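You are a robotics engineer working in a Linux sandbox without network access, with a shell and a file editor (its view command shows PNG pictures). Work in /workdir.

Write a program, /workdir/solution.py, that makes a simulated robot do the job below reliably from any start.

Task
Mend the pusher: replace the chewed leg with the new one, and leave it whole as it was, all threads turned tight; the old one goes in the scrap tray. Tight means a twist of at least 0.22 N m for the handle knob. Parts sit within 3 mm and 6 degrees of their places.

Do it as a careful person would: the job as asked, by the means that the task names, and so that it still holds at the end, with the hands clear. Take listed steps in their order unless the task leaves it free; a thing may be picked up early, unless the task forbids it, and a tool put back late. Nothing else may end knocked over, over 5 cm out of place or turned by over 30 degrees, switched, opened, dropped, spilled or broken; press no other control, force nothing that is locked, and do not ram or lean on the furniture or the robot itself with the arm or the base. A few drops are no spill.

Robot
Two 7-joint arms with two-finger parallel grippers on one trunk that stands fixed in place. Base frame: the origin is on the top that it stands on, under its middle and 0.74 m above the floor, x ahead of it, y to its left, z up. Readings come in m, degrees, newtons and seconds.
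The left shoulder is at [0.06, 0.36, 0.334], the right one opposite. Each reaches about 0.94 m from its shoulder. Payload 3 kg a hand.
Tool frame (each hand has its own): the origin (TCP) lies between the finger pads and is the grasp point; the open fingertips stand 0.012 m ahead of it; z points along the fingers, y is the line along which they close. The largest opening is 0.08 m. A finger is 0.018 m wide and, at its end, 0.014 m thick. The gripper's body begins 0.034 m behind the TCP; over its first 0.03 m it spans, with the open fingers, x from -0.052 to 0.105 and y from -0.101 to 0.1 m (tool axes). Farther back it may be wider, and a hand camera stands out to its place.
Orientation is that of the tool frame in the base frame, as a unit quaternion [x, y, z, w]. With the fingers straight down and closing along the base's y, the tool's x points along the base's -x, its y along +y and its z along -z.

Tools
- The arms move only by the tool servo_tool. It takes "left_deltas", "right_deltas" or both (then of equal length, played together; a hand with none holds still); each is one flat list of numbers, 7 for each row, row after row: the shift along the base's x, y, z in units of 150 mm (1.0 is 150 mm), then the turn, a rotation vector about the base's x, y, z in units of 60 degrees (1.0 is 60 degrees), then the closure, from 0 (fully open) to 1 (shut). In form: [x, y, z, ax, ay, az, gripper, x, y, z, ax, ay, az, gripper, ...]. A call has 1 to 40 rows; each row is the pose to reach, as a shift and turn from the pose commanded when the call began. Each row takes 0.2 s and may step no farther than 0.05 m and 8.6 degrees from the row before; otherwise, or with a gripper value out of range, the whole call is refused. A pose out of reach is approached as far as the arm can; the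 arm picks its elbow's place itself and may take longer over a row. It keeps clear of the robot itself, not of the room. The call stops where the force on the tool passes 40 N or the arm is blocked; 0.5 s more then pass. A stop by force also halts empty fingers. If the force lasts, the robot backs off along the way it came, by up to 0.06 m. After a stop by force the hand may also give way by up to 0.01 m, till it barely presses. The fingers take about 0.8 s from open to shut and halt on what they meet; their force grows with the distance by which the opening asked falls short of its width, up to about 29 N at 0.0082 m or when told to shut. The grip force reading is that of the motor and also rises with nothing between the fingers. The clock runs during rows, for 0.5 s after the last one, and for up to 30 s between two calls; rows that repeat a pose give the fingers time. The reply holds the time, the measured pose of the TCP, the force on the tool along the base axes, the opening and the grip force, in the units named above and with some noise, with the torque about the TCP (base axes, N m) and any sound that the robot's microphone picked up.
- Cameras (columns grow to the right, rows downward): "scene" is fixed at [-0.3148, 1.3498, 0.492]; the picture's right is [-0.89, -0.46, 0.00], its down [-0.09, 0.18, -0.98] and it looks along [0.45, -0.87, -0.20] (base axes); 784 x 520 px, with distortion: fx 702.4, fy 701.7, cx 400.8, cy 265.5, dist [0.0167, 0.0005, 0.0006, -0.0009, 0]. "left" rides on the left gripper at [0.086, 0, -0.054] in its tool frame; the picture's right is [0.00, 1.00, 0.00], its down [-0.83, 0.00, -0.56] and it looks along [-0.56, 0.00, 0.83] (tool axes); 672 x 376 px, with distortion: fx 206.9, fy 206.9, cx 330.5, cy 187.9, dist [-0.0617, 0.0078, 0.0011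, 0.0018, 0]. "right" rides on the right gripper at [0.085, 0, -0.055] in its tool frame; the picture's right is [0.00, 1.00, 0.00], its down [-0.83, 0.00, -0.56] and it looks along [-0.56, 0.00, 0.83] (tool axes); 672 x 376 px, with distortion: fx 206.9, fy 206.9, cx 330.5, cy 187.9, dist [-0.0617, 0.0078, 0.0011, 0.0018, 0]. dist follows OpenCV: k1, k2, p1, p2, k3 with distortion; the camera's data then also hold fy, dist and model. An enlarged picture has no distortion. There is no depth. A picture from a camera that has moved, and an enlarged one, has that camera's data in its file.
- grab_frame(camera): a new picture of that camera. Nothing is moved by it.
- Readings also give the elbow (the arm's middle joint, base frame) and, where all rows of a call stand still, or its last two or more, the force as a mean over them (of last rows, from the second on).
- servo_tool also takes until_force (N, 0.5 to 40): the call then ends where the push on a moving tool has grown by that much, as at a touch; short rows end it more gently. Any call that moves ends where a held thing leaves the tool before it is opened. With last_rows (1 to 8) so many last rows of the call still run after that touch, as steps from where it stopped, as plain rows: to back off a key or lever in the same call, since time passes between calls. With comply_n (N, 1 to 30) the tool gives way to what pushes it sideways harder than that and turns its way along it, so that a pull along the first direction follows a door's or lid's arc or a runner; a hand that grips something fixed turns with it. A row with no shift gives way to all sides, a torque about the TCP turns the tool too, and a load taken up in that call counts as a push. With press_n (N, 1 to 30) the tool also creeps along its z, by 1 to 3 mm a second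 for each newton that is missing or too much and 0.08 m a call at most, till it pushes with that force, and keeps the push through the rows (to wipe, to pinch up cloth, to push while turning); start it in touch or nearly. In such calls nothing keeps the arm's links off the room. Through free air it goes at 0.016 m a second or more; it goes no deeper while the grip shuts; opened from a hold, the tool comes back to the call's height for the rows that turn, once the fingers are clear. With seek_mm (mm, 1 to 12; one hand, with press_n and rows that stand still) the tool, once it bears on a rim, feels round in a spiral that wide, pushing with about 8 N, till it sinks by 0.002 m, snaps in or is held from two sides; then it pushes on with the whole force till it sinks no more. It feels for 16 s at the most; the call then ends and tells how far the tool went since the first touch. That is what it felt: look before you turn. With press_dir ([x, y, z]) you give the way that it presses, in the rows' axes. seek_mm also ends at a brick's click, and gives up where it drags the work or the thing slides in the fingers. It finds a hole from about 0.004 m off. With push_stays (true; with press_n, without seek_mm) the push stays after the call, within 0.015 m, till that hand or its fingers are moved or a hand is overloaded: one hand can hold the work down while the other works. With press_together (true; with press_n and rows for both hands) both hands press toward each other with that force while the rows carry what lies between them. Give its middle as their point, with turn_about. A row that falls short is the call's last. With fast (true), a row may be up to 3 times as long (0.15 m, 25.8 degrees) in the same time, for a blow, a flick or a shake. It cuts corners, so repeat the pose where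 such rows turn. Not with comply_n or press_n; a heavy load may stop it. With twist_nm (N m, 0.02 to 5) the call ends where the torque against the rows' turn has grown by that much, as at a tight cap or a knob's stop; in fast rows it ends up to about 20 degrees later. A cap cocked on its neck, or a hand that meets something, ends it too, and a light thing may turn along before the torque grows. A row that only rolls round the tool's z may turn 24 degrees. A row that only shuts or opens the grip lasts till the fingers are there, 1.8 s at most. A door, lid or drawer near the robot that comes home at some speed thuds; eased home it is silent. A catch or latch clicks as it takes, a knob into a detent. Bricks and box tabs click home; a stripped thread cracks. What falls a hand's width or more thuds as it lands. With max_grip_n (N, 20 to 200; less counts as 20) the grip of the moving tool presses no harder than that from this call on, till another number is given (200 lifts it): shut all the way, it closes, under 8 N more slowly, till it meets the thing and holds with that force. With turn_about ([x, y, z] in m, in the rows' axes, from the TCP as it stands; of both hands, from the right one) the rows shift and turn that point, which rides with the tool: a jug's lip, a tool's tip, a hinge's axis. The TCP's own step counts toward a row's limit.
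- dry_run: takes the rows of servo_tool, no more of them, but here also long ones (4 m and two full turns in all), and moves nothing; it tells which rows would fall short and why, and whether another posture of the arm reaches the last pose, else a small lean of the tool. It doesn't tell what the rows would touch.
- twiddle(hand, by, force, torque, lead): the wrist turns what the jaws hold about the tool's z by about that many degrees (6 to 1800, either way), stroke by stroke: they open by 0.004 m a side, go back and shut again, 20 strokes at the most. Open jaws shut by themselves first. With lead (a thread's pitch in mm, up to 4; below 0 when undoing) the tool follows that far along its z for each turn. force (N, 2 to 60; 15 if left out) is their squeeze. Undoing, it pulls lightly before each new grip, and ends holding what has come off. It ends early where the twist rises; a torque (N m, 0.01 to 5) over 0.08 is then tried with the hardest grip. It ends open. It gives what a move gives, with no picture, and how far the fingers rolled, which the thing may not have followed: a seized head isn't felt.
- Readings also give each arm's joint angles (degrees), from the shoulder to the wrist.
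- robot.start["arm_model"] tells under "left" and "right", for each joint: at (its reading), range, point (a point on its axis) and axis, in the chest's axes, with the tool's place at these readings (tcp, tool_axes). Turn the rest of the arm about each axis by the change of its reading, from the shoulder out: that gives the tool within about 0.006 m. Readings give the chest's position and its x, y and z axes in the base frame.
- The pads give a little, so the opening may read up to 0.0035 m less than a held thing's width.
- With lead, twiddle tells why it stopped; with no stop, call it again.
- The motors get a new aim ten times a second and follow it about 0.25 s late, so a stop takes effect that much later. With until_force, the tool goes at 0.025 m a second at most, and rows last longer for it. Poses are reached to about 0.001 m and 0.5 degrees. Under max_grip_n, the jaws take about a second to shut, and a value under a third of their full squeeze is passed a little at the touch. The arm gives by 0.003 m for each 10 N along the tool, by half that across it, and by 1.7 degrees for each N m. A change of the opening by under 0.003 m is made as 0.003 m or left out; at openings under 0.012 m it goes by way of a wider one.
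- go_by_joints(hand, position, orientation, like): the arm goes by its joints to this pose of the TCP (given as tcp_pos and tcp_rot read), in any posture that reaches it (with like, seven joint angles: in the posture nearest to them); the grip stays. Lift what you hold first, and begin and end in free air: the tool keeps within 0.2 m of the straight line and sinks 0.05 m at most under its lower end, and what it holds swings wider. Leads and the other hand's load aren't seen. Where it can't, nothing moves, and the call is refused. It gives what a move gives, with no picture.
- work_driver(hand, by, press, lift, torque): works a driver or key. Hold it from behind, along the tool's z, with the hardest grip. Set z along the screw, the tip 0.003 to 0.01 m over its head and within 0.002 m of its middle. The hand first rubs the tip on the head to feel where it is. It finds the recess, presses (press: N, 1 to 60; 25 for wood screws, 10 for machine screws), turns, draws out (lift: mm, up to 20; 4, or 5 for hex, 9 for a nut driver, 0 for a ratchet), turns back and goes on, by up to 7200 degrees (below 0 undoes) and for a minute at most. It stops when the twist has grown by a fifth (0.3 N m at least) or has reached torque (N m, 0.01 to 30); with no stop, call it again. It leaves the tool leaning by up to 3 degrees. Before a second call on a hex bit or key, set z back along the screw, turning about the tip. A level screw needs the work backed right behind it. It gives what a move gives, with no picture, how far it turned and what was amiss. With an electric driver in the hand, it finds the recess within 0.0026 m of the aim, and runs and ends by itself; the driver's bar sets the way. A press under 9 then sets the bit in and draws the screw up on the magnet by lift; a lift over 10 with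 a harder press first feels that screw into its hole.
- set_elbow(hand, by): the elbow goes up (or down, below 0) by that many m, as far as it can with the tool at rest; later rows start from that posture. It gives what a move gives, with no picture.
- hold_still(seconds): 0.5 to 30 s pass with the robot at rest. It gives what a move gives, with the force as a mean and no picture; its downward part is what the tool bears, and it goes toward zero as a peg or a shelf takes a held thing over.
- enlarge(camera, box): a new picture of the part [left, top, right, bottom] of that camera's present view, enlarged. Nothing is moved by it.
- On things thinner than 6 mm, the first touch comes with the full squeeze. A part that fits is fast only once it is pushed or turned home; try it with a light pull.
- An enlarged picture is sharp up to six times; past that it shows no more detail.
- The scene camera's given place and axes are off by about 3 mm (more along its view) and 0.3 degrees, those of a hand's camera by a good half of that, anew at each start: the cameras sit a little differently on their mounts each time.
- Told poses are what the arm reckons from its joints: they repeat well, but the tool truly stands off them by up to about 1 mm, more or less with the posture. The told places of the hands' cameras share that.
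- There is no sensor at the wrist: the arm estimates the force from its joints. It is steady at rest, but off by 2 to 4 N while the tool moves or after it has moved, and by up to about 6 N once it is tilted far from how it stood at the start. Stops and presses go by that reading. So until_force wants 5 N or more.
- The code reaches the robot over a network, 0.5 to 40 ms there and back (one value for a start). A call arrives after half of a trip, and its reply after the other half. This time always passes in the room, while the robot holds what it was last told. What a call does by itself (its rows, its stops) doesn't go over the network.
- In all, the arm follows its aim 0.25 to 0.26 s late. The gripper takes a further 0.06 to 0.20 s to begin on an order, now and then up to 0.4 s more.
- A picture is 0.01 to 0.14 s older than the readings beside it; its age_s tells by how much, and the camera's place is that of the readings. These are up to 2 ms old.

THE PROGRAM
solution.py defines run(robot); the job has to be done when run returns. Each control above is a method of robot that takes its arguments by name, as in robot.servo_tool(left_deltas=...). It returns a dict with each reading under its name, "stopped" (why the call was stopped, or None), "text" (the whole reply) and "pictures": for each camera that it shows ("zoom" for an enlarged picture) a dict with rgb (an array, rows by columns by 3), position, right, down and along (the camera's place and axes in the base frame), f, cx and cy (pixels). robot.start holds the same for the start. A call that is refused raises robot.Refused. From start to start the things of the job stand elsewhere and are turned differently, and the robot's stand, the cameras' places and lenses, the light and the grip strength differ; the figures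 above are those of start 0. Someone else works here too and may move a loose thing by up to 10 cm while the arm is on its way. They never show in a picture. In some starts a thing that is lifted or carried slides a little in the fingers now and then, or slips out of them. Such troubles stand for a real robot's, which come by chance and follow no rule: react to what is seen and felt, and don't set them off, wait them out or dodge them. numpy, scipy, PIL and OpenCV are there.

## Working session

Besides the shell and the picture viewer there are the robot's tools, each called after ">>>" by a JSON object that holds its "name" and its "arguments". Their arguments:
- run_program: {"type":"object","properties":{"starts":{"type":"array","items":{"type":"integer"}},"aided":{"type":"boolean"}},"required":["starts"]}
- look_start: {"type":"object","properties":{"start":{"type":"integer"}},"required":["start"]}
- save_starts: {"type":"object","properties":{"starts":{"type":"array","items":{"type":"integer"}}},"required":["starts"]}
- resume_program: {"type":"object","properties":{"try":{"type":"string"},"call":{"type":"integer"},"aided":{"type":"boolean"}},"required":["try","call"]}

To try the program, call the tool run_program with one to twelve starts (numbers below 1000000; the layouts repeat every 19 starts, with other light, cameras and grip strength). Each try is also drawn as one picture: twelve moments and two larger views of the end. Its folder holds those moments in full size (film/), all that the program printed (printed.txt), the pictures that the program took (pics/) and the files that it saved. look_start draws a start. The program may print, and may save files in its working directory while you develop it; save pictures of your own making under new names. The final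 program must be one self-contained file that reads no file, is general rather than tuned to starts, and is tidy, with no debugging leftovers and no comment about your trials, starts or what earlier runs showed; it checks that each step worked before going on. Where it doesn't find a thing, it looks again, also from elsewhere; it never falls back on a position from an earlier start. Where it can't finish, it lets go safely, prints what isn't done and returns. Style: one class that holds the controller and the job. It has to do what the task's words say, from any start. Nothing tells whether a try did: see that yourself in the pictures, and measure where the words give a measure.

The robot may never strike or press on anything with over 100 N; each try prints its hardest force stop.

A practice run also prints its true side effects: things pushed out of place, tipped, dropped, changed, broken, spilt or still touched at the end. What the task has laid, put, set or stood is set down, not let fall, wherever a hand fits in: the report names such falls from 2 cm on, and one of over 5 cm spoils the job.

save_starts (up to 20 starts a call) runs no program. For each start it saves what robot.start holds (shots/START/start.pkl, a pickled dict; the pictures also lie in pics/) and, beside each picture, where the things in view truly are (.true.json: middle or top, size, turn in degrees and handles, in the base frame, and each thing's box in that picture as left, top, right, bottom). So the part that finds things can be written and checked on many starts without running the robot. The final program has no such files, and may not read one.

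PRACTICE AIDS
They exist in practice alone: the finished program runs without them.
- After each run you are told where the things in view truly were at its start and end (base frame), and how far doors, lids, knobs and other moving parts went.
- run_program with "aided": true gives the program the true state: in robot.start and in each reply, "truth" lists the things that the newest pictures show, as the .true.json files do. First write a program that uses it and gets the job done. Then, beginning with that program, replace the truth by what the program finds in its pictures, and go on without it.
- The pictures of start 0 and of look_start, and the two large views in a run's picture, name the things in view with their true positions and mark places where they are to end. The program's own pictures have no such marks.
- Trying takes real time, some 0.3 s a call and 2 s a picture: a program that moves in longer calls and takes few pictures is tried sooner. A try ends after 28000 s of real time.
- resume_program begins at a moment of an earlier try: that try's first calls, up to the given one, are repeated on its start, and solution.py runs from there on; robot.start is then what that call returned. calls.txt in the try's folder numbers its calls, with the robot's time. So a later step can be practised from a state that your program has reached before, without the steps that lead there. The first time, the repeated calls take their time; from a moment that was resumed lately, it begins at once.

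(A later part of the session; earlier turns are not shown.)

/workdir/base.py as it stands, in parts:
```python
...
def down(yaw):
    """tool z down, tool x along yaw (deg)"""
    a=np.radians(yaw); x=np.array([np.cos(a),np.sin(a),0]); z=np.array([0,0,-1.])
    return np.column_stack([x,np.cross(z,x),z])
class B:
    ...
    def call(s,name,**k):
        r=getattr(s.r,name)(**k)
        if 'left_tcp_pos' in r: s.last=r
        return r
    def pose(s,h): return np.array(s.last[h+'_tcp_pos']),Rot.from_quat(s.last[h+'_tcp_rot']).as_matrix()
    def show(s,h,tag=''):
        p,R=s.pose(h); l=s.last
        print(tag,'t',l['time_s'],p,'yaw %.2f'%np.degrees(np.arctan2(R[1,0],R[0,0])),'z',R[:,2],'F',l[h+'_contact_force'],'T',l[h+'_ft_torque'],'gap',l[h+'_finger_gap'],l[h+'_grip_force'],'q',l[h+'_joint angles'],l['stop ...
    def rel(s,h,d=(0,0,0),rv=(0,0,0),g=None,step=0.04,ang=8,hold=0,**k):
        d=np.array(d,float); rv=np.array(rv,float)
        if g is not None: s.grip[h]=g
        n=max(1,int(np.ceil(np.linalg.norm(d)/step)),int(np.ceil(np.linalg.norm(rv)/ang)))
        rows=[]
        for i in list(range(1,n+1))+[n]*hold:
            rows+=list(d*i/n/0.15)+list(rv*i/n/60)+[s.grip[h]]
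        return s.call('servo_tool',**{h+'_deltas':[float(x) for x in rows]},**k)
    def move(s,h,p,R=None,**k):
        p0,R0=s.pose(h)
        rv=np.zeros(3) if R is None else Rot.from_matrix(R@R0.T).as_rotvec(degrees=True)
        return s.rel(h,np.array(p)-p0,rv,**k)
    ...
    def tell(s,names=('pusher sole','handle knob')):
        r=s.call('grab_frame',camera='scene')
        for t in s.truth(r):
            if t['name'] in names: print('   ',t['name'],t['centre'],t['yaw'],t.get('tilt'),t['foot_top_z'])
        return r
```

>>> {"name": "run_program", "arguments": {"starts": [13], "aided": true}}

```text
start 13: the program ran to its end; ended at 202 s after 25 calls; force stops 0; side effects: pb knob is still touched; picture: runs/004_start13/film.png
truly, at the start (base frame, m): pusher sole middle [0.363, 0.052, 0.039], turned -132.0 degrees; leg middle [0.129, -0.098, 0.022], turned 168.0 degrees; leg middle [0.377, 0.04, 0.022], turned 48.0 degrees; riser middle [0.363, 0.052, 0.041], turned -132.0 degrees; pusher handle middle [0.363, 0.052, 0.092], turned -132.0 degrees; handle knob middle [0.429, 0.124, 0.076], turned -132.0 degrees; handle knob middle [0.297, -0.022, 0.076], turned -132.0 degrees; chewed leg middle [0.35, 0.063, 0.022], turned -132.0 degrees; scrap top [0.32, -0.352, 0.004], turned 94.0 degrees; pusher leaflet middle [0.58, 0.022, 0.133], turned -90.0 degrees; scrap tray middle [0.32, -0.352, 0.015], turned 94.0 degrees; clamp knob middle [0.4, 0.352, 0.013], turned -70.0 degrees; clamp knob middle [0.4, 0.427, 0.013], turned -90.0 degrees
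truly, at the end (base frame, m): pusher sole middle [0.362, 0.052, 0.039], turned -131.0 degrees; riser middle [0.362, 0.052, 0.041], turned -131.0 degrees; pusher handle middle [0.362, 0.052, 0.092], turned -131.0 degrees; handle knob middle [0.426, 0.126, 0.089], turned -114.0 degrees; handle knob middle [0.297, -0.022, 0.076], turned -131.0 degrees; chewed leg middle [0.348, 0.064, 0.022], turned -131.0 degrees; scrap top [0.32, -0.352, 0.004], turned 94.0 degrees; pusher leaflet middle [0.58, 0.022, 0.133], turned -90.0 degrees; clamp knob middle [0.4, 0.352, 0.013], turned -70.0 degrees; feather middle [0.308, 0.368, 0.008], turned -90.0 degrees; clamp knob middle [0.4, 0.427, 0.013], turned -90.0 degrees; feather middle [0.309, 0.416, 0.008], turned -93.0 degrees; feather middle [0.225, 0.367, 0.008], turned -88.0 degrees; feather middle [0.226, 0.415, 0.008], turned -91.0 degrees; feather middle [0.308, 0.461, 0.008], turned -89.0 degrees; scrap tray middle [0.32, -0.352, 0.015], turned 94.0 degrees
 t 11.0 [0.4285 0.1247 0.0977] yaw -132.10 z [ 0.0035 -0.0028 -1.    ] F [-0.4, 0.7, 0.0] T [-0.11, -0.09, 0.08] gap 0.052 0.1 q [2.0, 10.8, 28.1, 149.2, -13.8, 21.6, 90.4] None
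 t 34.6 [0.4284 0.124  0.0993] yaw -131.99 z [ 0.0071 -0.0012 -1.    ] F [-0.5, -1.7, -0.2] T [0.11, -0.13, 0.06] gap 0.0509 0.1 q [8.3, 9.9, 22.4, 149.4, -10.6, 21.5, 88.4] None
[('stopped', None), ('time_s', 34.6), ('fingers rolled', -180.0), ('strokes', 3), ('pictures', {})]
    pusher sole [0.362, 0.051, 0.039] -132.0 0 [0.0, 0.077]
    handle knob [0.429, 0.125, 0.077] 48.0 0 [0.065, 0.09]
    handle knob [0.296, -0.022, 0.076] -132.0 0 [0.064, 0.089]
 t 95.5 [0.4283 0.1253 0.1012] yaw -131.84 z [ 0.0051 -0.0065 -1.    ] F [0.1, 0.5, 0.6] T [-0.07, -0.15, 0.15] gap 0.0509 0.1 q [20.5, 8.8, 11.2, 149.7, -4.2, 21.4, 83.7] None
[('stopped', None), ('time_s', 95.5), ('fingers rolled', -720.0), ('strokes', 5), ('pictures', {})]
    pusher sole [0.363, 0.052, 0.039] -132.0 0 [0.0, 0.077]
    handle knob [0.428, 0.126, 0.08] 48.0 0 [0.067, 0.092]
    handle knob [0.297, -0.022, 0.076] -132.0 0 [0.064, 0.089]
 t 171.0 [0.4266 0.1257 0.1045] yaw -111.76 z [-0.0056  0.0083 -1.    ] F [-0.9, -0.4, -0.9] T [0.05, -0.17, 0.05] gap 0.0509 0.1 q [27.9, 8.0, 4.4, 149.5, -2.0, 23.1, 102.4] None
[('stopped', None), ('time_s', 171.0), ('fingers rolled', -920.0), ('strokes', 6), ('pictures', {})]
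    pusher sole [0.362, 0.052, 0.039] -131.0 0 [0.0, 0.077]
    handle knob [0.427, 0.125, 0.083] -113.0 0 [0.07, 0.095]
    handle knob [0.297, -0.023, 0.076] -131.0 0 [0.064, 0.089]
 t 202.2 [0.4269 0.1268 0.1111] yaw -111.76 z [-0.01    0.0005 -1.    ] F [-0.7, 1.4, -1.5] T [-0.2, -0.04, -0.08] gap 0.0328 32.0 q [27.4, 6.9, 4.8, 149.7, -0.8, 23.9, 101.2] it has come off its thread and is still held
[('stopped', 'it has come off its thread and is still held'), ('time_s', 202.2), ('fingers rolled', -360.0), ('strokes', 3), ('pictures', {})]
    pusher sole [0.362, 0.052, 0.039] -131.0 0 [0.0, 0.077]
    handle knob [0.426, 0.126, 0.089] -114.0 1 [0.076, 0.102]
    handle knob [0.297, -0.022, 0.076] -131.0 0 [0.064, 0.089]
```

```bash
cd /workdir; cat > mont.py <<'E'
import sys,glob,cv2,numpy as np
# usage: mont.py out cols width files...
out,cols,w=sys.argv[1],int(sys.argv[2]),int(sys.argv[3])
I=[]
for f in sys.argv[4:]:
    im=cv2.imread(f); s=w/im.shape[1]; im=cv2.resize(im,None,fx=s,fy=s,interpolation=cv2.INTER_AREA if s<1 else cv2.INTER_CUBIC)
    cv2.putText(im,f.split('/')[-1][:-4],(4,16),0,0.5,(0,255,255),1); I.append(im)
h=max(i.shape[0] for i in I)
I=[cv2.copyMakeBorder(i,0,h-i.shape[0],0,w-i.shape[1],0) for i in I]
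while len(I)%cols: I.append(np.zeros_like(I[0]))
cv2.imwrite(out,np.vstack([np.hstack(I[r:r+cols]) for r in range(0,len(I),cols)]))
E
d=$(ls -d runs/*_start13 | tail -1); cut -c1-400 $d/printed.txt; ls $d/pics | grep png | tr '\n' ' '
```

```text
 t 11.0 [0.4285 0.1247 0.0977] yaw -132.10 z [ 0.0035 -0.0028 -1.    ] F [-0.4, 0.7, 0.0] T [-0.11, -0.09, 0.08] gap 0.052 0.1 q [2.0, 10.8, 28.1, 149.2, -13.8, 21.6, 90.4] None
 t 34.6 [0.4284 0.124  0.0993] yaw -131.99 z [ 0.0071 -0.0012 -1.    ] F [-0.5, -1.7, -0.2] T [0.11, -0.13, 0.06] gap 0.0509 0.1 q [8.3, 9.9, 22.4, 149.4, -10.6, 21.5, 88.4] None
[('stopped', None), ('time_s', 34.6), ('fingers rolled', -180.0), ('strokes', 3), ('pictures', {})]
    pusher sole [0.362, 0.051, 0.039] -132.0 0 [0.0, 0.077]
    handle knob [0.429, 0.125, 0.077] 48.0 0 [0.065, 0.09]
    handle knob [0.296, -0.022, 0.076] -132.0 0 [0.064, 0.089]
 t 95.5 [0.4283 0.1253 0.1012] yaw -131.84 z [ 0.0051 -0.0065 -1.    ] F [0.1, 0.5, 0.6] T [-0.07, -0.15, 0.15] gap 0.0509 0.1 q [20.5, 8.8, 11.2, 149.7, -4.2, 21.4, 83.7] None
[('stopped', None), ('time_s', 95.5), ('fingers rolled', -720.0), ('strokes', 5), ('pictures', {})]
    pusher sole [0.363, 0.052, 0.039] -132.0 0 [0.0, 0.077]
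    handle knob [0.428, 0.126, 0.08] 48.0 0 [0.067, 0.092]
    handle knob [0.297, -0.022, 0.076] -132.0 0 [0.064, 0.089]
 t 171.0 [0.4266 0.1257 0.1045] yaw -111.76 z [-0.0056  0.0083 -1.    ] F [-0.9, -0.4, -0.9] T [0.05, -0.17, 0.05] gap 0.0509 0.1 q [27.9, 8.0, 4.4, 149.5, -2.0, 23.1, 102.4] None
[('stopped', None), ('time_s', 171.0), ('fingers rolled', -920.0), ('strokes', 6), ('pictures', {})]
    pusher sole [0.362, 0.052, 0.039] -131.0 0 [0.0, 0.077]
    handle knob [0.427, 0.125, 0.083] -113.0 0 [0.07, 0.095]
    handle knob [0.297, -0.023, 0.076] -131.0 0 [0.064, 0.089]
 t 202.2 [0.4269 0.1268 0.1111] yaw -111.76 z [-0.01    0.0005 -1.    ] F [-0.7, 1.4, -1.5] T [-0.2, -0.04, -0.08] gap 0.0328 32.0 q [27.4, 6.9, 4.8, 149.7, -0.8, 23.9, 101.2] it has come off its thread and is still held
[('stopped', 'it has come off its thread and is still held'), ('time_s', 202.2), ('fingers rolled', -360.0), ('strokes', 3), ('pictures', {})]
    pusher sole [0.362, 0.052, 0.039] -131.0 0 [0.0, 0.077]
    handle knob [0.426, 0.126, 0.089] -114.0 1 [0.076, 0.102]
    handle knob [0.297, -0.022, 0.076] -131.0 0 [0.064, 0.089]
000_left.png 000_right.png 000_scene.png 004_left.png 005_zoom.png 008_left.png 009_zoom.png 013_left.png 014_zoom.png 017_scene.png 018_zoom.png 021_scene.png 022_zoom.png 025_scene.png 026_zoom.png 029_scene.png 030_zoom.png 
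```

```bash
cd /workdir; p=runs/004_start13/pics; python3 mont.py tmp/a.png 2 784 $p/004_left.png $p/005_zoom.png $p/009_zoom.png $p/013_left.png $p/014_zoom.png $p/030_zoom.png
```

```text
(no output)
```

View /workdir/tmp/a.png

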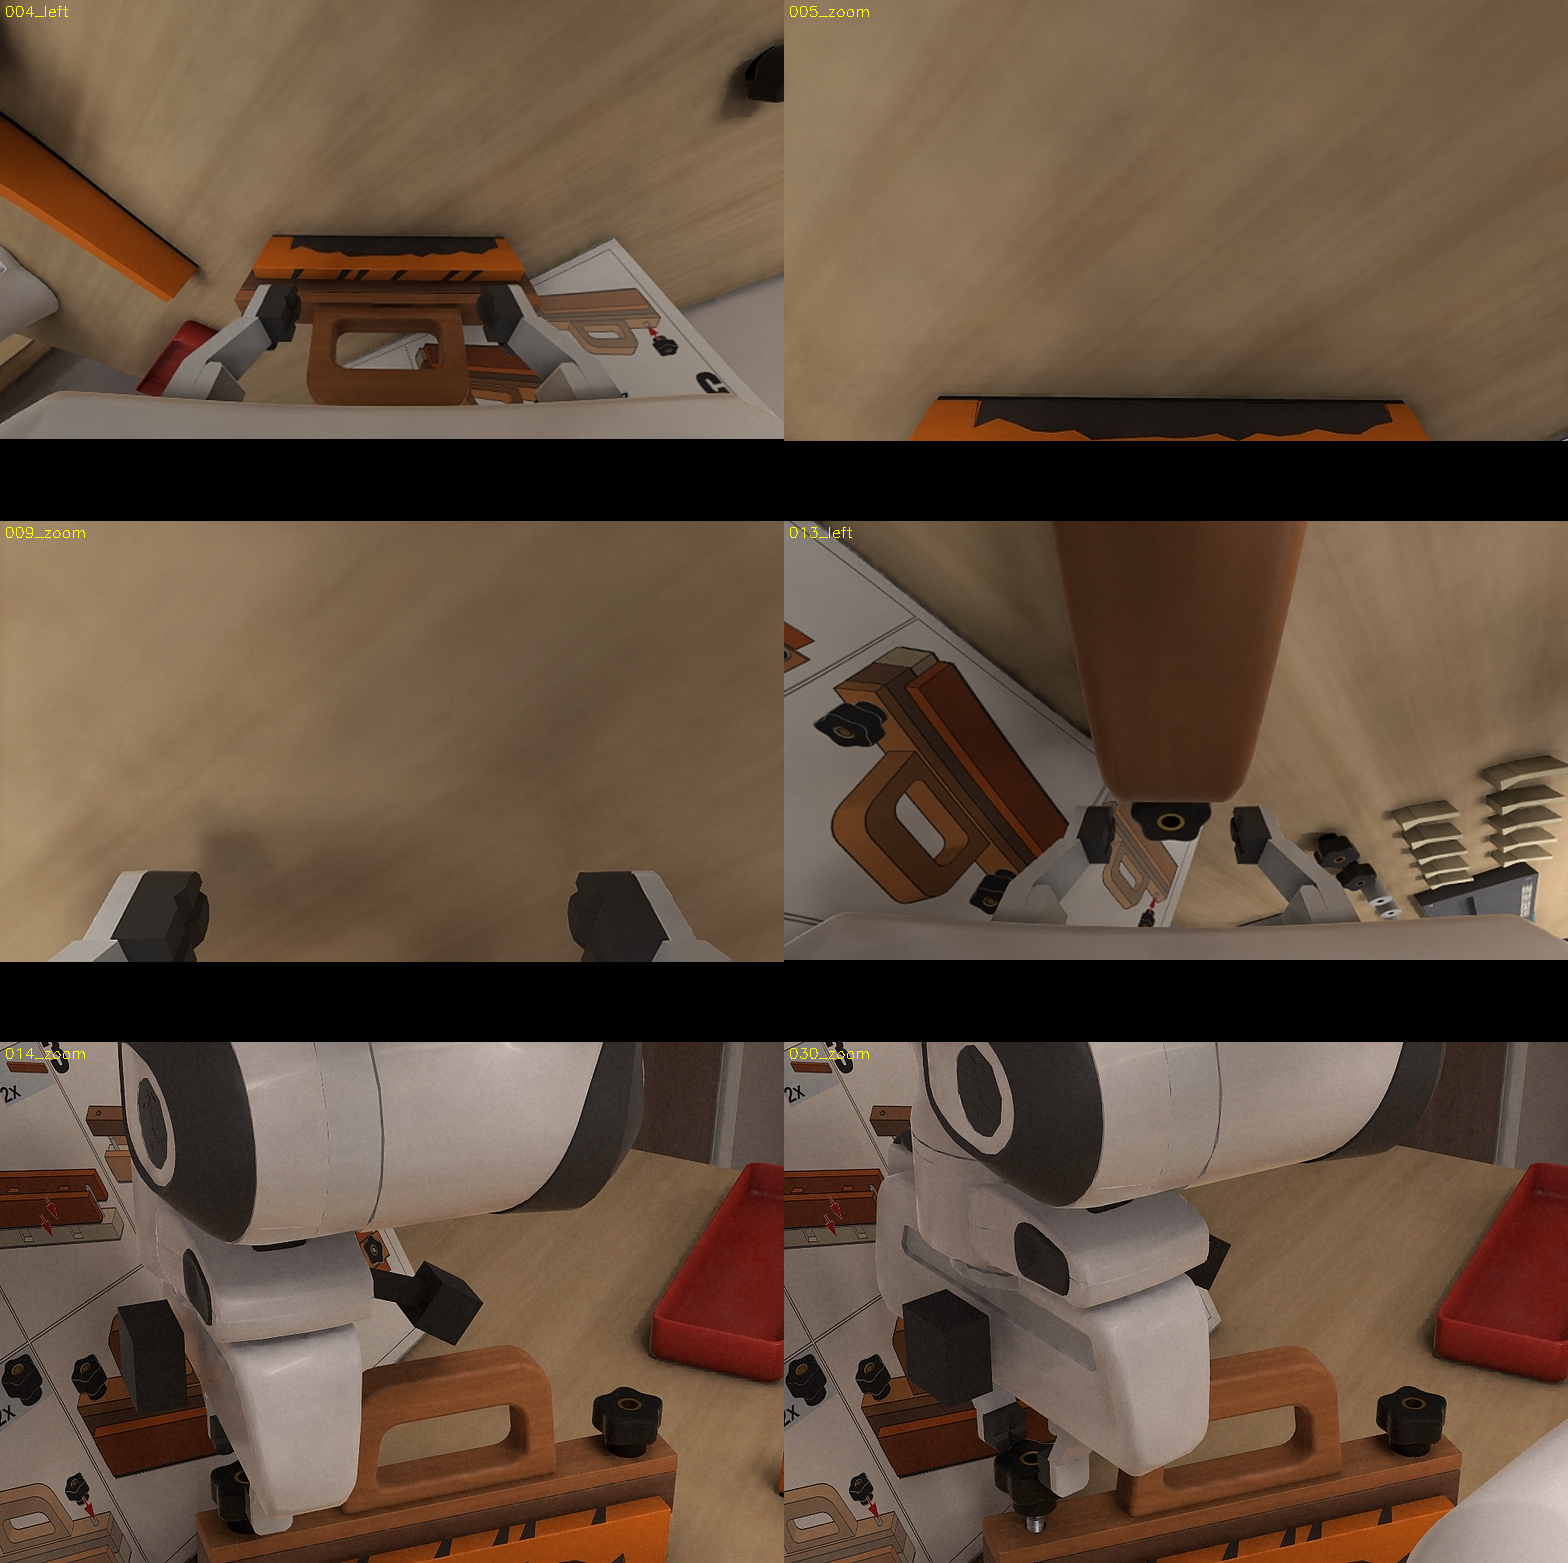

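```bash
cd /workdir
cat > e3.py <<'E'
def stroke(b,h,ang,dz,back=True,**k):
    n=int(np.ceil(abs(ang)/24)); rows=[0,0,0,0,0,0,1]
    for i in range(1,n+1): rows+=[0,0,0,0,0,ang*i/n/60,1]
    rows+=[0,0,0,0,0,ang/60,1]
    if back:
        rows+=[0,0,0,0,0,ang/60,0.42]
        for i in range(n-1,-1,-1): rows+=[0,0,0,0,0,ang*i/n/60,0.42]
        rows+=[0,0,dz/0.15,0,0,0,0.42]
    b.grip[h]=0.42 if back else 1
    return b.call('servo_tool',**{h+'_deltas':[float(x) for x in rows]},**k)
def run(robot):
    b=B(robot); h='left'
    c=np.array([0.363,0.052,0]); a=np.radians(-132); u=np.array([np.cos(a),np.sin(a),0]); v=np.array([-u[1],u[0],0])
    b.rel('right',(0,-0.15,0.0))
    for k,spot in((c-0.098*u,[0.38,0.25,0]),(c+0.098*u,[0.31,0.2,0])):
        b.move(h,k+[0,0,0.16],g=0.35)
        q=b.last['left_joint angles'][6]
        b.rel(h,rv=(0,0,-190-q),ang=24); b.show(h,'wound')
        p,R=b.pose(h); R=down(np.degrees(np.arctan2(R[1,0],R[0,0])))
        b.move(h,k+[0,0,0.0975],R); b.show(h,'at')
        for i in range(7):
            stroke(b,h,288,0.001); b.show(h,'s%d'%i)
        b.tell()
        stroke(b,h,288,0.001,back=False); b.show(h,'last')
        b.rel(h,(0,0,0.015),step=0.005); b.show(h,'lift')
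        b.tell()
        b.rel(h,(0,0,0.02))
        b.move(h,np.array(spot)+[0,0,0.14],down(200))
        b.move(h,np.array(spot)+[0,0,0.045],down(200))
        b.rel(h,(0,0,-0.02),step=0.002,until_force=6); b.show(h,'down')
        b.rel(h,g=0.3); b.rel(h,(0,0,0.13))
    b.move(h,c+[0,0,0.18],down(228),g=0.3)
    b.move(h,c+[0,0,0.12],down(228)); b.rel(h,g=1); b.show(h,'handle')
    robot.grab_frame(camera=h)
    b.rel(h,(0,0,0.03),step=0.005); b.show(h,'up')
    robot.grab_frame(camera=h)
    robot.enlarge(camera='scene',box=[300,280,560,460])
    s=c-0.11*v
    b.move(h,s+[0,0,0.15],down(228)); b.move(h,s+[0,0,0.075],down(228))
    b.rel(h,(0,0,-0.02),step=0.002,until_force=6); b.show(h,'down')
    b.rel(h,g=0.3); b.rel(h,(0,0,0.08))
    b.move(h,c+[0,0,0.15],down(228))
    robot.grab_frame(camera=h)
    b.move(h,c+[0,0,0.057],down(228)); b.rel(h,g=1); b.show(h,'riser')
    robot.grab_frame(camera=h)
    b.rel(h,(0,0,0.055),step=0.005); b.show(h,'up')
    robot.grab_frame(camera=h)
    s=c+0.10*v
    b.move(h,s+[0,0,0.115],down(228)); b.move(h,s+[0,0,0.04],down(228))
    b.rel(h,(0,0,-0.02),step=0.002,until_force=6); b.show(h,'down')
    b.rel(h,g=0.3); b.rel(h,(0,0,0.1))
    b.move(h,c+[0,0,0.15],down(228))
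    robot.grab_frame(camera=h)
    b.tell(('pusher sole','handle knob','riser','pusher handle','chewed leg','leg'))
E
cat base.py e3.py > solution.py
cat > pr.sh <<'E'
#!/bin/bash
# pr.sh start : print last run's output
d=$(ls -d runs/*_start$1 | tail -1); echo $d; cut -c1-${2:-220} $d/printed.txt; ls $d/pics | grep png | tr '\n' ' '
E
chmod +x pr.sh
```

```text
(no output)
```

>>> {"name": "run_program", "arguments": {"starts": [13], "aided": true}}

```text
start 13: the program ran to its end; ended at 163 s after 68 calls; force stops 0; side effects: none; picture: runs/005_start13/film.png
truly, at the start (base frame, m): pusher sole middle [0.363, 0.052, 0.039], turned -132.0 degrees; leg middle [0.129, -0.098, 0.022], turned 168.0 degrees; leg middle [0.377, 0.04, 0.022], turned 48.0 degrees; riser middle [0.363, 0.052, 0.041], turned -132.0 degrees; pusher handle middle [0.363, 0.052, 0.092], turned -132.0 degrees; handle knob middle [0.429, 0.124, 0.076], turned -132.0 degrees; handle knob middle [0.297, -0.022, 0.076], turned -132.0 degrees; chewed leg middle [0.35, 0.063, 0.022], turned -132.0 degrees; scrap top [0.32, -0.352, 0.004], turned 94.0 degrees; pusher leaflet middle [0.58, 0.022, 0.133], turned -90.0 degrees; scrap tray middle [0.32, -0.352, 0.015], turned 94.0 degrees; clamp knob middle [0.4, 0.352, 0.013], turned -70.0 degrees; clamp knob middle [0.4, 0.427, 0.013], turned -90.0 degrees
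truly, at the end (base frame, m): pusher sole middle [0.364, 0.052, 0.039], turned -132.0 degrees; leg middle [0.376, 0.04, 0.022], turned 48.0 degrees; riser middle [0.423, -0.009, 0.013], turned -124.0 degrees; pusher handle middle [0.281, 0.126, 0.038], turned -132.0 degrees; handle knob middle [0.381, 0.249, 0.013], turned -32.0 degrees; handle knob middle [0.309, 0.208, 0.014], turned 21.0 degrees; chewed leg middle [0.35, 0.064, 0.022], turned -132.0 degrees; pusher leaflet middle [0.604, 0.019, 0.133], turned -90.0 degrees; feather middle [0.308, 0.368, 0.008], turned -90.0 degrees; feather middle [0.225, 0.367, 0.008], turned -88.0 degrees; scrap tray middle [0.32, -0.352, 0.015], turned 94.0 degrees; feather middle [0.309, 0.416, 0.008], turned -93.0 degrees; feather middle [0.226, 0.415, 0.008], turned -91.0 degrees; feather middle [0.308, 0.461, 0.008], turned -89.0 degrees
.7, -43.2, 146.4, 21.3, 25.1, 83.8] None
lift t 126.8 [ 0.2976 -0.0212  0.1198] yaw -139.29 z [ 0.  0. -1.] F [-1.7, 1.6, 0.2] T [-0.13, -0.29, 0.11] gap 0.0323 32.0 q [106.4, 10.6, -45.8, 146.8, 17.0, 26.8, 86.6] None
    pusher sole [0.364, 0.052, 0.039] -132.0 0 [0.0, 0.077]
    handle knob [0.381, 0.249, 0.013] -32.0 0 [0.0, 0.025]
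down t 133.7 [0.3105 0.2001 0.0337] yaw -160.19 z [ 0.0056  0.003  -1.    ] F [-2.0, -0.4, -0.3] T [-0.13, -0.28, -0.03] gap 0.0322 32.1 q [58.6, 13.6, -10.1, 165.4, 62.1, 2.3, 6.5] stopped in row 8 (left hand): the force on the tool changed by as much as was asked; the commanded pose now lies on the row's line, as far along as the tool got
handle t 141.1 [0.3632 0.053  0.1201] yaw -131.84 z [ 0.0045 -0.0002 -1.    ] F [-1.7, 0.7, 0.1] T [-0.26, 0.03, -0.09] gap 0.0218 31.3 q [63.9, 5.1, -17.9, 150.7, 3.3, 24.3, 91.1] None
up t 142.8 [0.3632 0.0525 0.1497] yaw -131.84 z [ 0.0045 -0.0002 -1.    ] F [-0.3, 0.7, -3.1] T [-0.08, -0.06, 0.06] gap 0.0218 31.8 q [63.6, 0.0, -18.2, 150.6, -0.5, 29.3, 93.9] None
down t 147.1 [0.2817 0.1258 0.0658] yaw -131.84 z [-0.0063 -0.0006 -1.    ] F [-2.1, 0.4, -0.5] T [0.08, -0.16, -0.04] gap 0.0218 32.1 q [66.5, 4.3, -16.8, 168.5, 12.0, 7.7, 86.0] stopped in row 8 (left hand): the force on the tool changed by as much as was asked; the commanded pose now lies on the row's line, as far along as the tool got
riser t 153.2 [0.363  0.0524 0.0566] yaw -132.20 z [-0.0008  0.0018 -1.    ] F [-1.8, 0.9, -0.3] T [-0.05, -0.35, -0.1] gap 0.0298 31.8 q [64.1, 17.0, -15.3, 148.7, 16.7, 15.5, 81.1] None
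up t 156.0 [0.3629 0.0529 0.1117] yaw -132.20 z [ 0.  0. -1.] F [-0.8, -0.6, -1.2] T [0.01, -0.08, -0.05] gap 0.0298 32.4 q [68.0, 6.7, -21.5, 150.5, 6.1, 23.4, 88.9] None
down t 159.1 [ 0.4348 -0.0161  0.0454] yaw -131.23 z [ 0.0028  0.0035 -1.    ] F [-4.8, -0.7, 3.8] T [0.2, -0.4, 0.52] gap 0.0298 31.7 q [63.5, 29.0, -16.2, 129.3, 18.9, 23.9, 80.7] stopped in row 3 (left hand): the force on the tool changed by as much as was asked; the commanded pose now lies on the row's line, as far along as the tool got
    pusher sole [0.364, 0.052, 0.039] -132.0 0 [0.0, 0.077]
    leg [0.376, 0.04, 0.022] 48.0 0 [0.0, 0.043]
    riser [0.423, -0.009, 0.013] -124.0 0 [0.0, 0.026]
    pusher handle [0.281, 0.126, 0.038] -132.0 0 [0.0, 0.076]
    handle knob [0.381, 0.249, 0.013] -32.0 0 [0.0, 0.025]
    handle knob [0.309, 0.208, 0.014] 21.0 63 [-0.012, 0.041]
    chewed leg [0.35, 0.064, 0.022] -132.0 0 [0.0, 0.043]
```

```bash
cd /workdir; ./pr.sh 13
```

```text
runs/005_start13
wound t 6.4 [0.4286 0.1243 0.1605] yaw -42.71 z [ 0.0026  0.0011 -1.    ] F [-0.6, 0.2, -0.6] T [-0.03, -0.15, 0.01] gap 0.052 0.1 q [18.8, -0.9, 13.9, 149.2, 0.3, 31.6, -190.3] None
at t 7.3 [0.4285 0.1249 0.0976] yaw -42.20 z [ 0.0007  0.0019 -1.    ] F [-1.3, 0.1, -0.4] T [-0.04, -0.15, 0.14] gap 0.052 0.1 q [18.8, 9.6, 12.7, 149.2, -6.1, 21.5, -185.3] None
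s0 t 13.8 [0.4284 0.1256 0.0981] yaw -42.56 z [ 0. -0. -1.] F [0.1, -1.3, 0.4] T [0.1, -0.11, -0.12] gap 0.0466 0.0 q [18.0, 9.5, 13.4, 149.4, -6.0, 21.4, -185.8] None
s1 t 20.5 [0.4288 0.1251 0.0988] yaw -42.56 z [ 0.0004 -0.0045 -1.    ] F [-0.3, -1.7, -1.1] T [0.16, -0.01, 0.08] gap 0.0466 0.0 q [17.0, 9.5, 14.4, 149.4, -6.0, 21.4, -185.8] None
s2 t 27.2 [0.4289 0.1249 0.0998] yaw -42.56 z [ 0.0019 -0.0007 -1.    ] F [-1.5, -0.2, 0.9] T [0.08, -0.24, 0.01] gap 0.0466 0.2 q [17.2, 9.3, 14.2, 149.3, -6.1, 21.7, -185.8] None
s3 t 34.1 [0.4284 0.1249 0.1007] yaw -42.31 z [ 0. -0. -1.] F [-1.2, 1.0, 0.2] T [-0.08, -0.31, -0.06] gap 0.0467 0.1 q [17.3, 9.1, 14.1, 149.4, -5.8, 21.9, -185.6] None
s4 t 41.0 [0.4288 0.125  0.1022] yaw -42.31 z [ 0.0007  0.0019 -1.    ] F [-0.7, -0.2, -0.4] T [-0.09, -0.14, 0.07] gap 0.0467 0.1 q [16.7, 8.9, 14.7, 149.3, -6.2, 22.3, -185.3] None
s5 t 47.5 [0.4287 0.1252 0.1029] yaw -42.45 z [-0.0026 -0.0011 -1.    ] F [-1.2, 0.1, -0.1] T [0.01, -0.07, 0.03] gap 0.0467 0.0 q [17.7, 8.7, 13.8, 149.3, -4.9, 22.4, -186.5] None
s6 t 54.2 [0.4284 0.1248 0.104 ] yaw -42.45 z [-0.0019  0.0007 -1.    ] F [-1.8, -0.4, -0.9] T [0.01, -0.32, 0.15] gap 0.0466 0.1 q [17.0, 8.6, 14.6, 149.3, -5.6, 22.5, -185.9] None
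    pusher sole [0.363, 0.052, 0.039] -132.0 0 [0.0, 0.077]
    handle knob [0.428, 0.126, 0.083] 86.0 0 [0.071, 0.096]
    handle knob [0.297, -0.022, 0.076] -132.0 0 [0.064, 0.089]
last t 58.0 [0.4283 0.1255 0.1045] yaw -113.99 z [-0.0066  0.0029 -1.    ] F [-3.4, 0.1, -0.1] T [-0.23, -0.07, 0.06] gap 0.0318 32.1 q [53.2, 8.7, -19.4, 149.2, 7.4, 23.1, 93.1] None
lift t 59.1 [0.4288 0.1248 0.1195] yaw -114.24 z [-0.0049  0.004  -1.    ] F [-1.3, 0.4, -0.5] T [-0.19, -0.24, 0.05] gap 0.0318 32.5 q [53.5, 6.1, -20.1, 149.3, 4.8, 25.4, 94.8] None
    pusher sole [0.363, 0.052, 0.039] -132.0 0 [0.0, 0.077]
    handle knob [0.43, 0.125, 0.099] 14.0 0 [0.086, 0.112]
down t 64.9 [0.3802 0.2502 0.033 ] yaw -160.42 z [-0.002  -0.0003 -1.    ] F [-0.1, 1.0, 0.2] T [-0.14, -0.08, 0.05] gap 0.0318 31.9 q [40.6, 15.2, -11.5, 161.7, 40.8, 4.6, 8.4] stopped in row 8 (left hand): the force on
wound t 74.0 [ 0.2974 -0.021   0.1602] yaw -67.32 z [-0.0006 -0.0044 -1.    ] F [-1.0, -0.3, 0.2] T [-0.07, -0.32, 0.12] gap 0.0518 0.0 q [62.7, 0.8, -4.6, 147.2, 0.4, 31.9, -189.6] None
at t 75.0 [ 0.2977 -0.0208  0.0974] yaw -67.32 z [-0.0044  0.0006 -1.    ] F [-1.2, 0.0, -1.3] T [-0.04, -0.05, 0.12] gap 0.0518 0.2 q [61.6, 10.8, -3.3, 147.0, 2.1, 22.3, -190.9] None
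s0 t 81.5 [ 0.2972 -0.0212  0.0985] yaw -67.57 z [-0.0017  0.0011 -1.    ] F [-1.5, 0.3, 0.7] T [-0.01, -0.19, -0.01] gap 0.0466 0.1 q [61.7, 10.6, -3.3, 147.1, 1.6, 22.4, -190.6] None
s1 t 88.2 [ 0.2975 -0.0209  0.0997] yaw -67.41 z [-0.0017  0.0011 -1.    ] F [-1.0, 0.3, -1.2] T [0.03, -0.32, 0.09] gap 0.0464 0.0 q [62.0, 10.4, -3.7, 147.1, 1.9, 22.6, -190.7] None
s2 t 94.8 [ 0.2979 -0.0208  0.1004] yaw -67.32 z [-0.0006  0.0028 -1.    ] F [-1.3, -1.2, 0.7] T [0.04, -0.19, 0.05] gap 0.0464 0.1 q [61.0, 10.3, -2.8, 147.1, 1.1, 22.8, -190.1] None
s3 t 101.7 [ 0.2978 -0.0209  0.1016] yaw -67.57 z [-0.0044  0.0006 -1.    ] F [0.0, 0.5, -0.6] T [-0.07, 0.06, 0.1] gap 0.0464 0.1 q [61.2, 10.0, -2.9, 147.2, 1.7, 22.9, -190.8] None
s4 t 108.7 [ 0.2977 -0.0207  0.1026] yaw -67.32 z [-0.0022  0.0039 -1.    ] F [-0.2, 0.7, 0.6] T [-0.1, -0.13, 0.13] gap 0.0462 0.0 q [59.2, 9.9, -1.1, 147.1, 0.3, 23.2, -189.5] None
s5 t 115.2 [ 0.2973 -0.021   0.1039] yaw -67.41 z [ 0.0017 -0.0011 -1.    ] F [-1.6, -0.1, 1.2] T [0.02, -0.13, 0.05] gap 0.0462 0.0 q [57.4, 9.7, 0.6, 147.3, -0.5, 22.9, -189.0] None
s6 t 121.9 [ 0.2978 -0.0207  0.1047] yaw -67.16 z [ 0.0028  0.0006 -1.    ] F [-0.1, -1.4, 0.1] T [0.04, -0.1, 0.04] gap 0.0462 0.0 q [56.8, 9.5, 1.1, 147.3, -0.7, 23.1, -188.5] None
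    pusher sole [0.363, 0.052, 0.039] -132.0 0 [0.0, 0.077]
    handle knob [0.381, 0.249, 0.013] -32.0 0 [0.0, 0.025]
last t 125.7 [ 0.2982 -0.0212  0.1052] yaw -139.14 z [ 0.0049  0.004  -1.    ] F [2.9, 2.3, 0.7] T [-0.14, -0.05, -0.03] gap 0.0323 32.4 q [104.8, 13.7, -43.2, 146.4, 21.3, 25.1, 83.8] None
lift t 126.8 [ 0.2976 -0.0212  0.1198] yaw -139.29 z [ 0.  0. -1.] F [-1.7, 1.6, 0.2] T [-0.13, -0.29, 0.11] gap 0.0323 32.0 q [106.4, 10.6, -45.8, 146.8, 17.0, 26.8, 86.6] None
    pusher sole [0.364, 0.052, 0.039] -132.0 0 [0.0, 0.077]
    handle knob [0.381, 0.249, 0.013] -32.0 0 [0.0, 0.025]
down t 133.7 [0.3105 0.2001 0.0337] yaw -160.19 z [ 0.0056  0.003  -1.    ] F [-2.0, -0.4, -0.3] T [-0.13, -0.28, -0.03] gap 0.0322 32.1 q [58.6, 13.6, -10.1, 165.4, 62.1, 2.3, 6.5] stopped in row 8 (left hand): the forc
handle t 141.1 [0.3632 0.053  0.1201] yaw -131.84 z [ 0.0045 -0.0002 -1.    ] F [-1.7, 0.7, 0.1] T [-0.26, 0.03, -0.09] gap 0.0218 31.3 q [63.9, 5.1, -17.9, 150.7, 3.3, 24.3, 91.1] None
up t 142.8 [0.3632 0.0525 0.1497] yaw -131.84 z [ 0.0045 -0.0002 -1.    ] F [-0.3, 0.7, -3.1] T [-0.08, -0.06, 0.06] gap 0.0218 31.8 q [63.6, 0.0, -18.2, 150.6, -0.5, 29.3, 93.9] None
down t 147.1 [0.2817 0.1258 0.0658] yaw -131.84 z [-0.0063 -0.0006 -1.    ] F [-2.1, 0.4, -0.5] T [0.08, -0.16, -0.04] gap 0.0218 32.1 q [66.5, 4.3, -16.8, 168.5, 12.0, 7.7, 86.0] stopped in row 8 (left hand): the force 
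riser t 153.2 [0.363  0.0524 0.0566] yaw -132.20 z [-0.0008  0.0018 -1.    ] F [-1.8, 0.9, -0.3] T [-0.05, -0.35, -0.1] gap 0.0298 31.8 q [64.1, 17.0, -15.3, 148.7, 16.7, 15.5, 81.1] None
up t 156.0 [0.3629 0.0529 0.1117] yaw -132.20 z [ 0.  0. -1.] F [-0.8, -0.6, -1.2] T [0.01, -0.08, -0.05] gap 0.0298 32.4 q [68.0, 6.7, -21.5, 150.5, 6.1, 23.4, 88.9] None
down t 159.1 [ 0.4348 -0.0161  0.0454] yaw -131.23 z [ 0.0028  0.0035 -1.    ] F [-4.8, -0.7, 3.8] T [0.2, -0.4, 0.52] gap 0.0298 31.7 q [63.5, 29.0, -16.2, 129.3, 18.9, 23.9, 80.7] stopped in row 3 (left hand): the forc
    pusher sole [0.364, 0.052, 0.039] -132.0 0 [0.0, 0.077]
    leg [0.376, 0.04, 0.022] 48.0 0 [0.0, 0.043]
    riser [0.423, -0.009, 0.013] -124.0 0 [0.0, 0.026]
    pusher handle [0.281, 0.126, 0.038] -132.0 0 [0.0, 0.076]
    handle knob [0.381, 0.249, 0.013] -32.0 0 [0.0, 0.025]
    handle knob [0.309, 0.208, 0.014] 21.0 63 [-0.012, 0.041]
    chewed leg [0.35, 0.064, 0.022] -132.0 0 [0.0, 0.043]
000_left.png 000_right.png 000_scene.png 020_scene.png 023_scene.png 049_scene.png 052_scene.png 064_left.png 066_left.png 067_zoom.png 075_left.png 078_left.png 080_left.png 088_left.png 089_scene.png 
```

```bash
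cd /workdir; p=runs/005_start13/pics; python3 mont.py tmp/a.png 2 672 $p/064_left.png $p/066_left.png $p/075_left.png $p/078_left.png $p/080_left.png $p/088_left.png $p/067_zoom.png $p/089_scene.png
```

```text
(no output)
```

View /workdir/tmp/a.png

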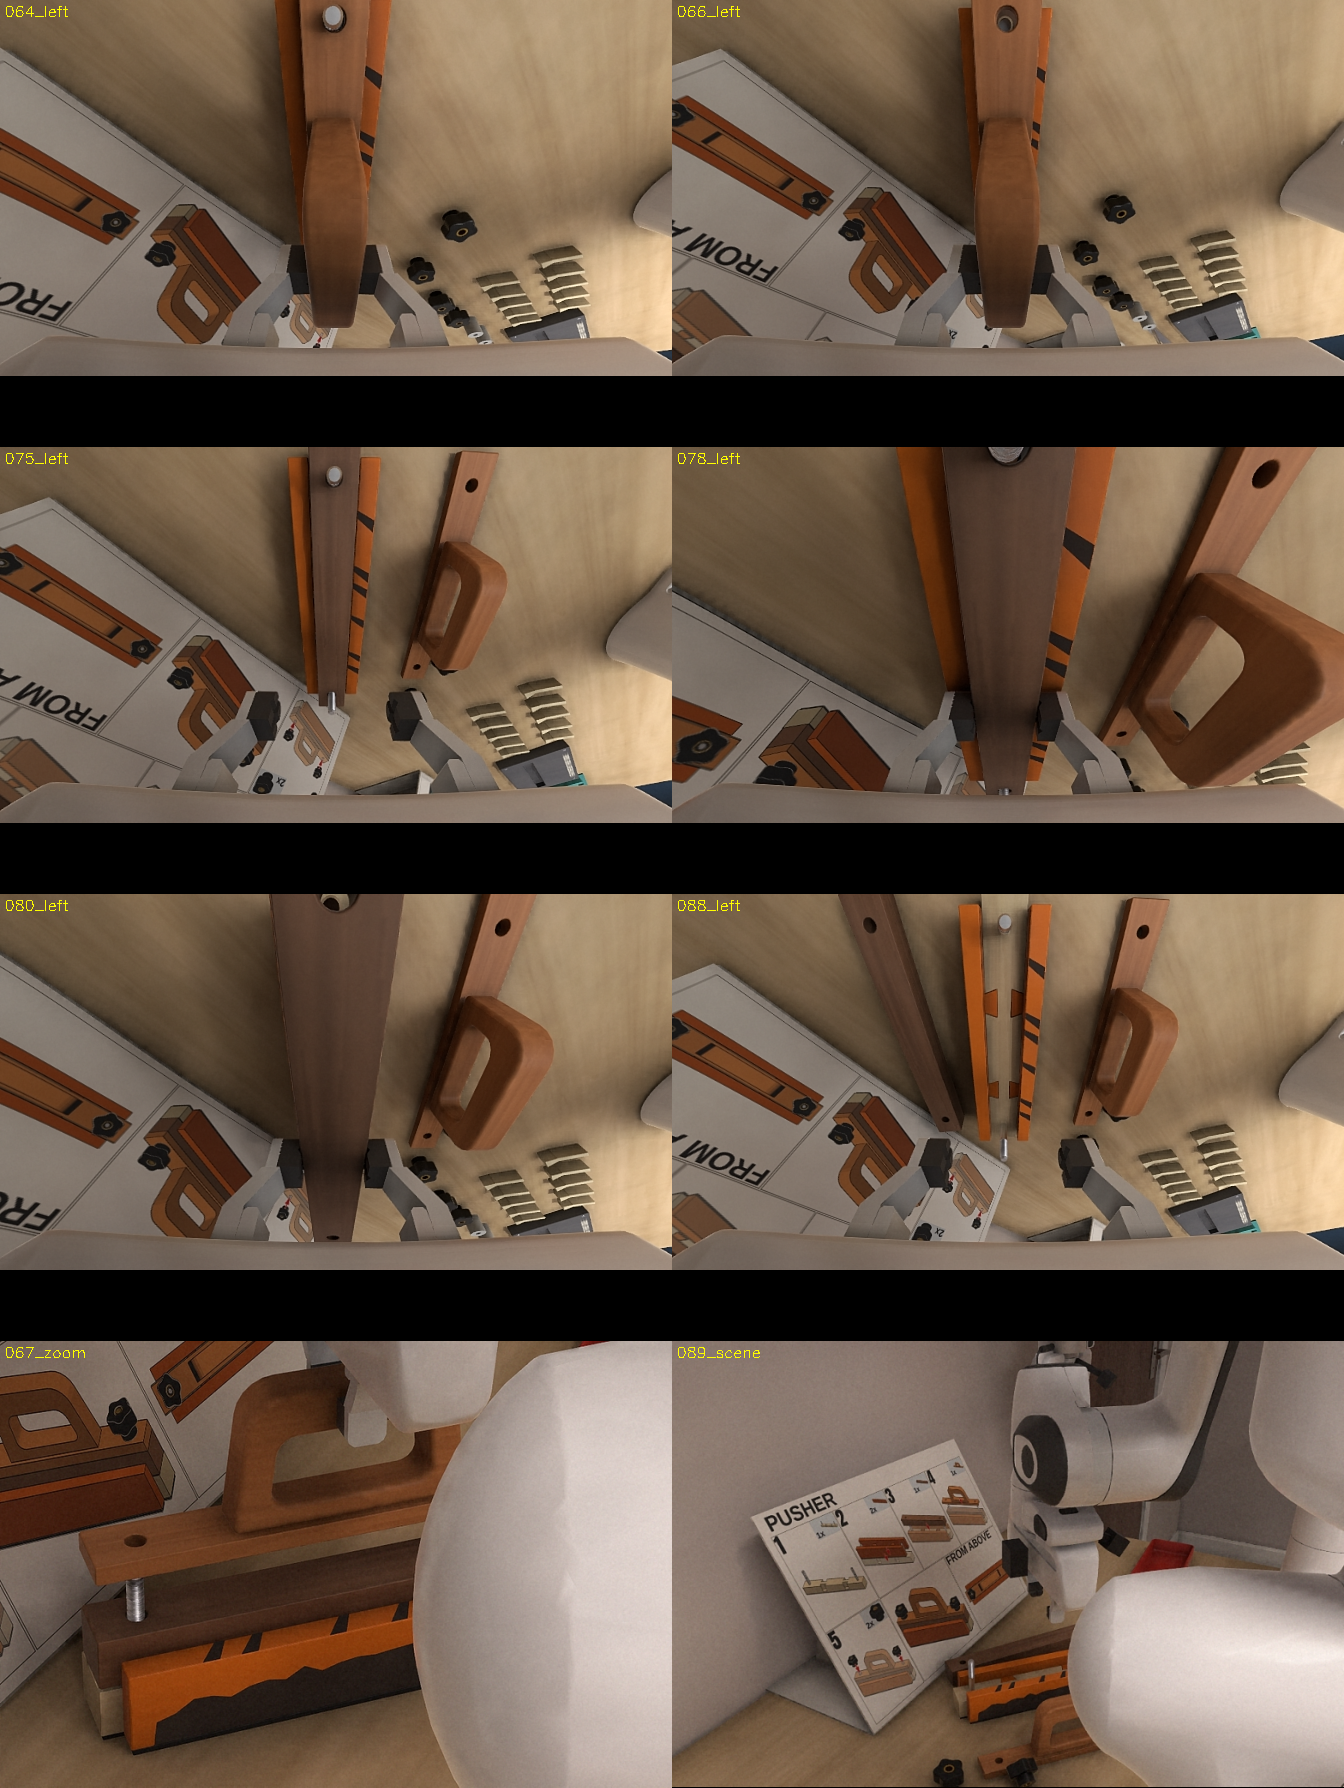

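```bash
cd /workdir
cat > e4.py <<'E'
def land(b,h,p,R,away=(0,0,0.006),n=3):
    p=np.array(p)
    b.move(h,p,R)
    for i in range(n):
        p0,R0=b.pose(h); e=p-p0; rv=Rot.from_matrix(R@R0.T).as_rotvec(degrees=True)
        print('   err',e*1000,rv)
        rows=[]
        for s,w in((1,1),(0,1),(0,1)):
            rows+=list((e*w+s*np.array(away))/0.15)+list((rv*w+s*np.array([0,0,1.0]))/60)+[b.grip[h]]
        b.call('servo_tool',**{h+'_deltas':[float(x) for x in rows]})
    p0,R0=b.pose(h); print('   err',(p-p0)*1000,Rot.from_matrix(R@R0.T).as_rotvec(degrees=True))
def run(robot):
    b=B(robot); h='left'; b.grip['right']=0
    c=np.array([0.3635,0.052,0]); a=np.radians(-132); u=np.array([np.cos(a),np.sin(a),0]); v=np.array([-u[1],u[0],0])
    land(b,h,c+[0,0,0.13]+0.02*u,down(228))
    robot.grab_frame(camera=h)
    robot.enlarge(camera=h,box=[230,20,430,140])
    robot.enlarge(camera=h,box=[230,130,430,250])
    g=c-0.0225*v+0.015*u
    b.move(h,g+[0,0,0.08],down(228),g=0.65)
    b.move(h,g+[0,0,0.044],down(228)); b.rel(h,g=1); b.show(h,'leg')
    robot.grab_frame(camera=h)
    p0,R0=b.pose(h)
    b.rel(h,(0,0,0.026),step=0.002,until_force=10); b.show(h,'up')
    N=('pusher sole','chewed leg'); b.tell(N)
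    robot.grab_frame(camera=h)
    robot.enlarge(camera=h,box=[230,60,430,180])
    b.rel(h,(0,0,0.04))
    robot.grab_frame(camera=h)
    robot.enlarge(camera=h,box=[250,40,400,130])
    robot.enlarge(camera='scene',box=[300,280,560,460])
    for du,dv in((0,0),(0.001,0),(-0.001,0),(0,-0.001),(0.002,0),(0,-0.002)):
        print('offset',du,dv)
        land(b,h,p0+du*u+dv*v+[0,0,0.03],R0,n=2)
        b.rel(h,(0,0,-0.032),step=0.002,until_force=7); b.show(h,'down')
        b.tell(N)
        b.move(h,b.pose(h)[0]*[1,1,0]+[0,0,0.075],step=0.003)
E
cat base.py e4.py > solution.py
```

```text
(no output)
```

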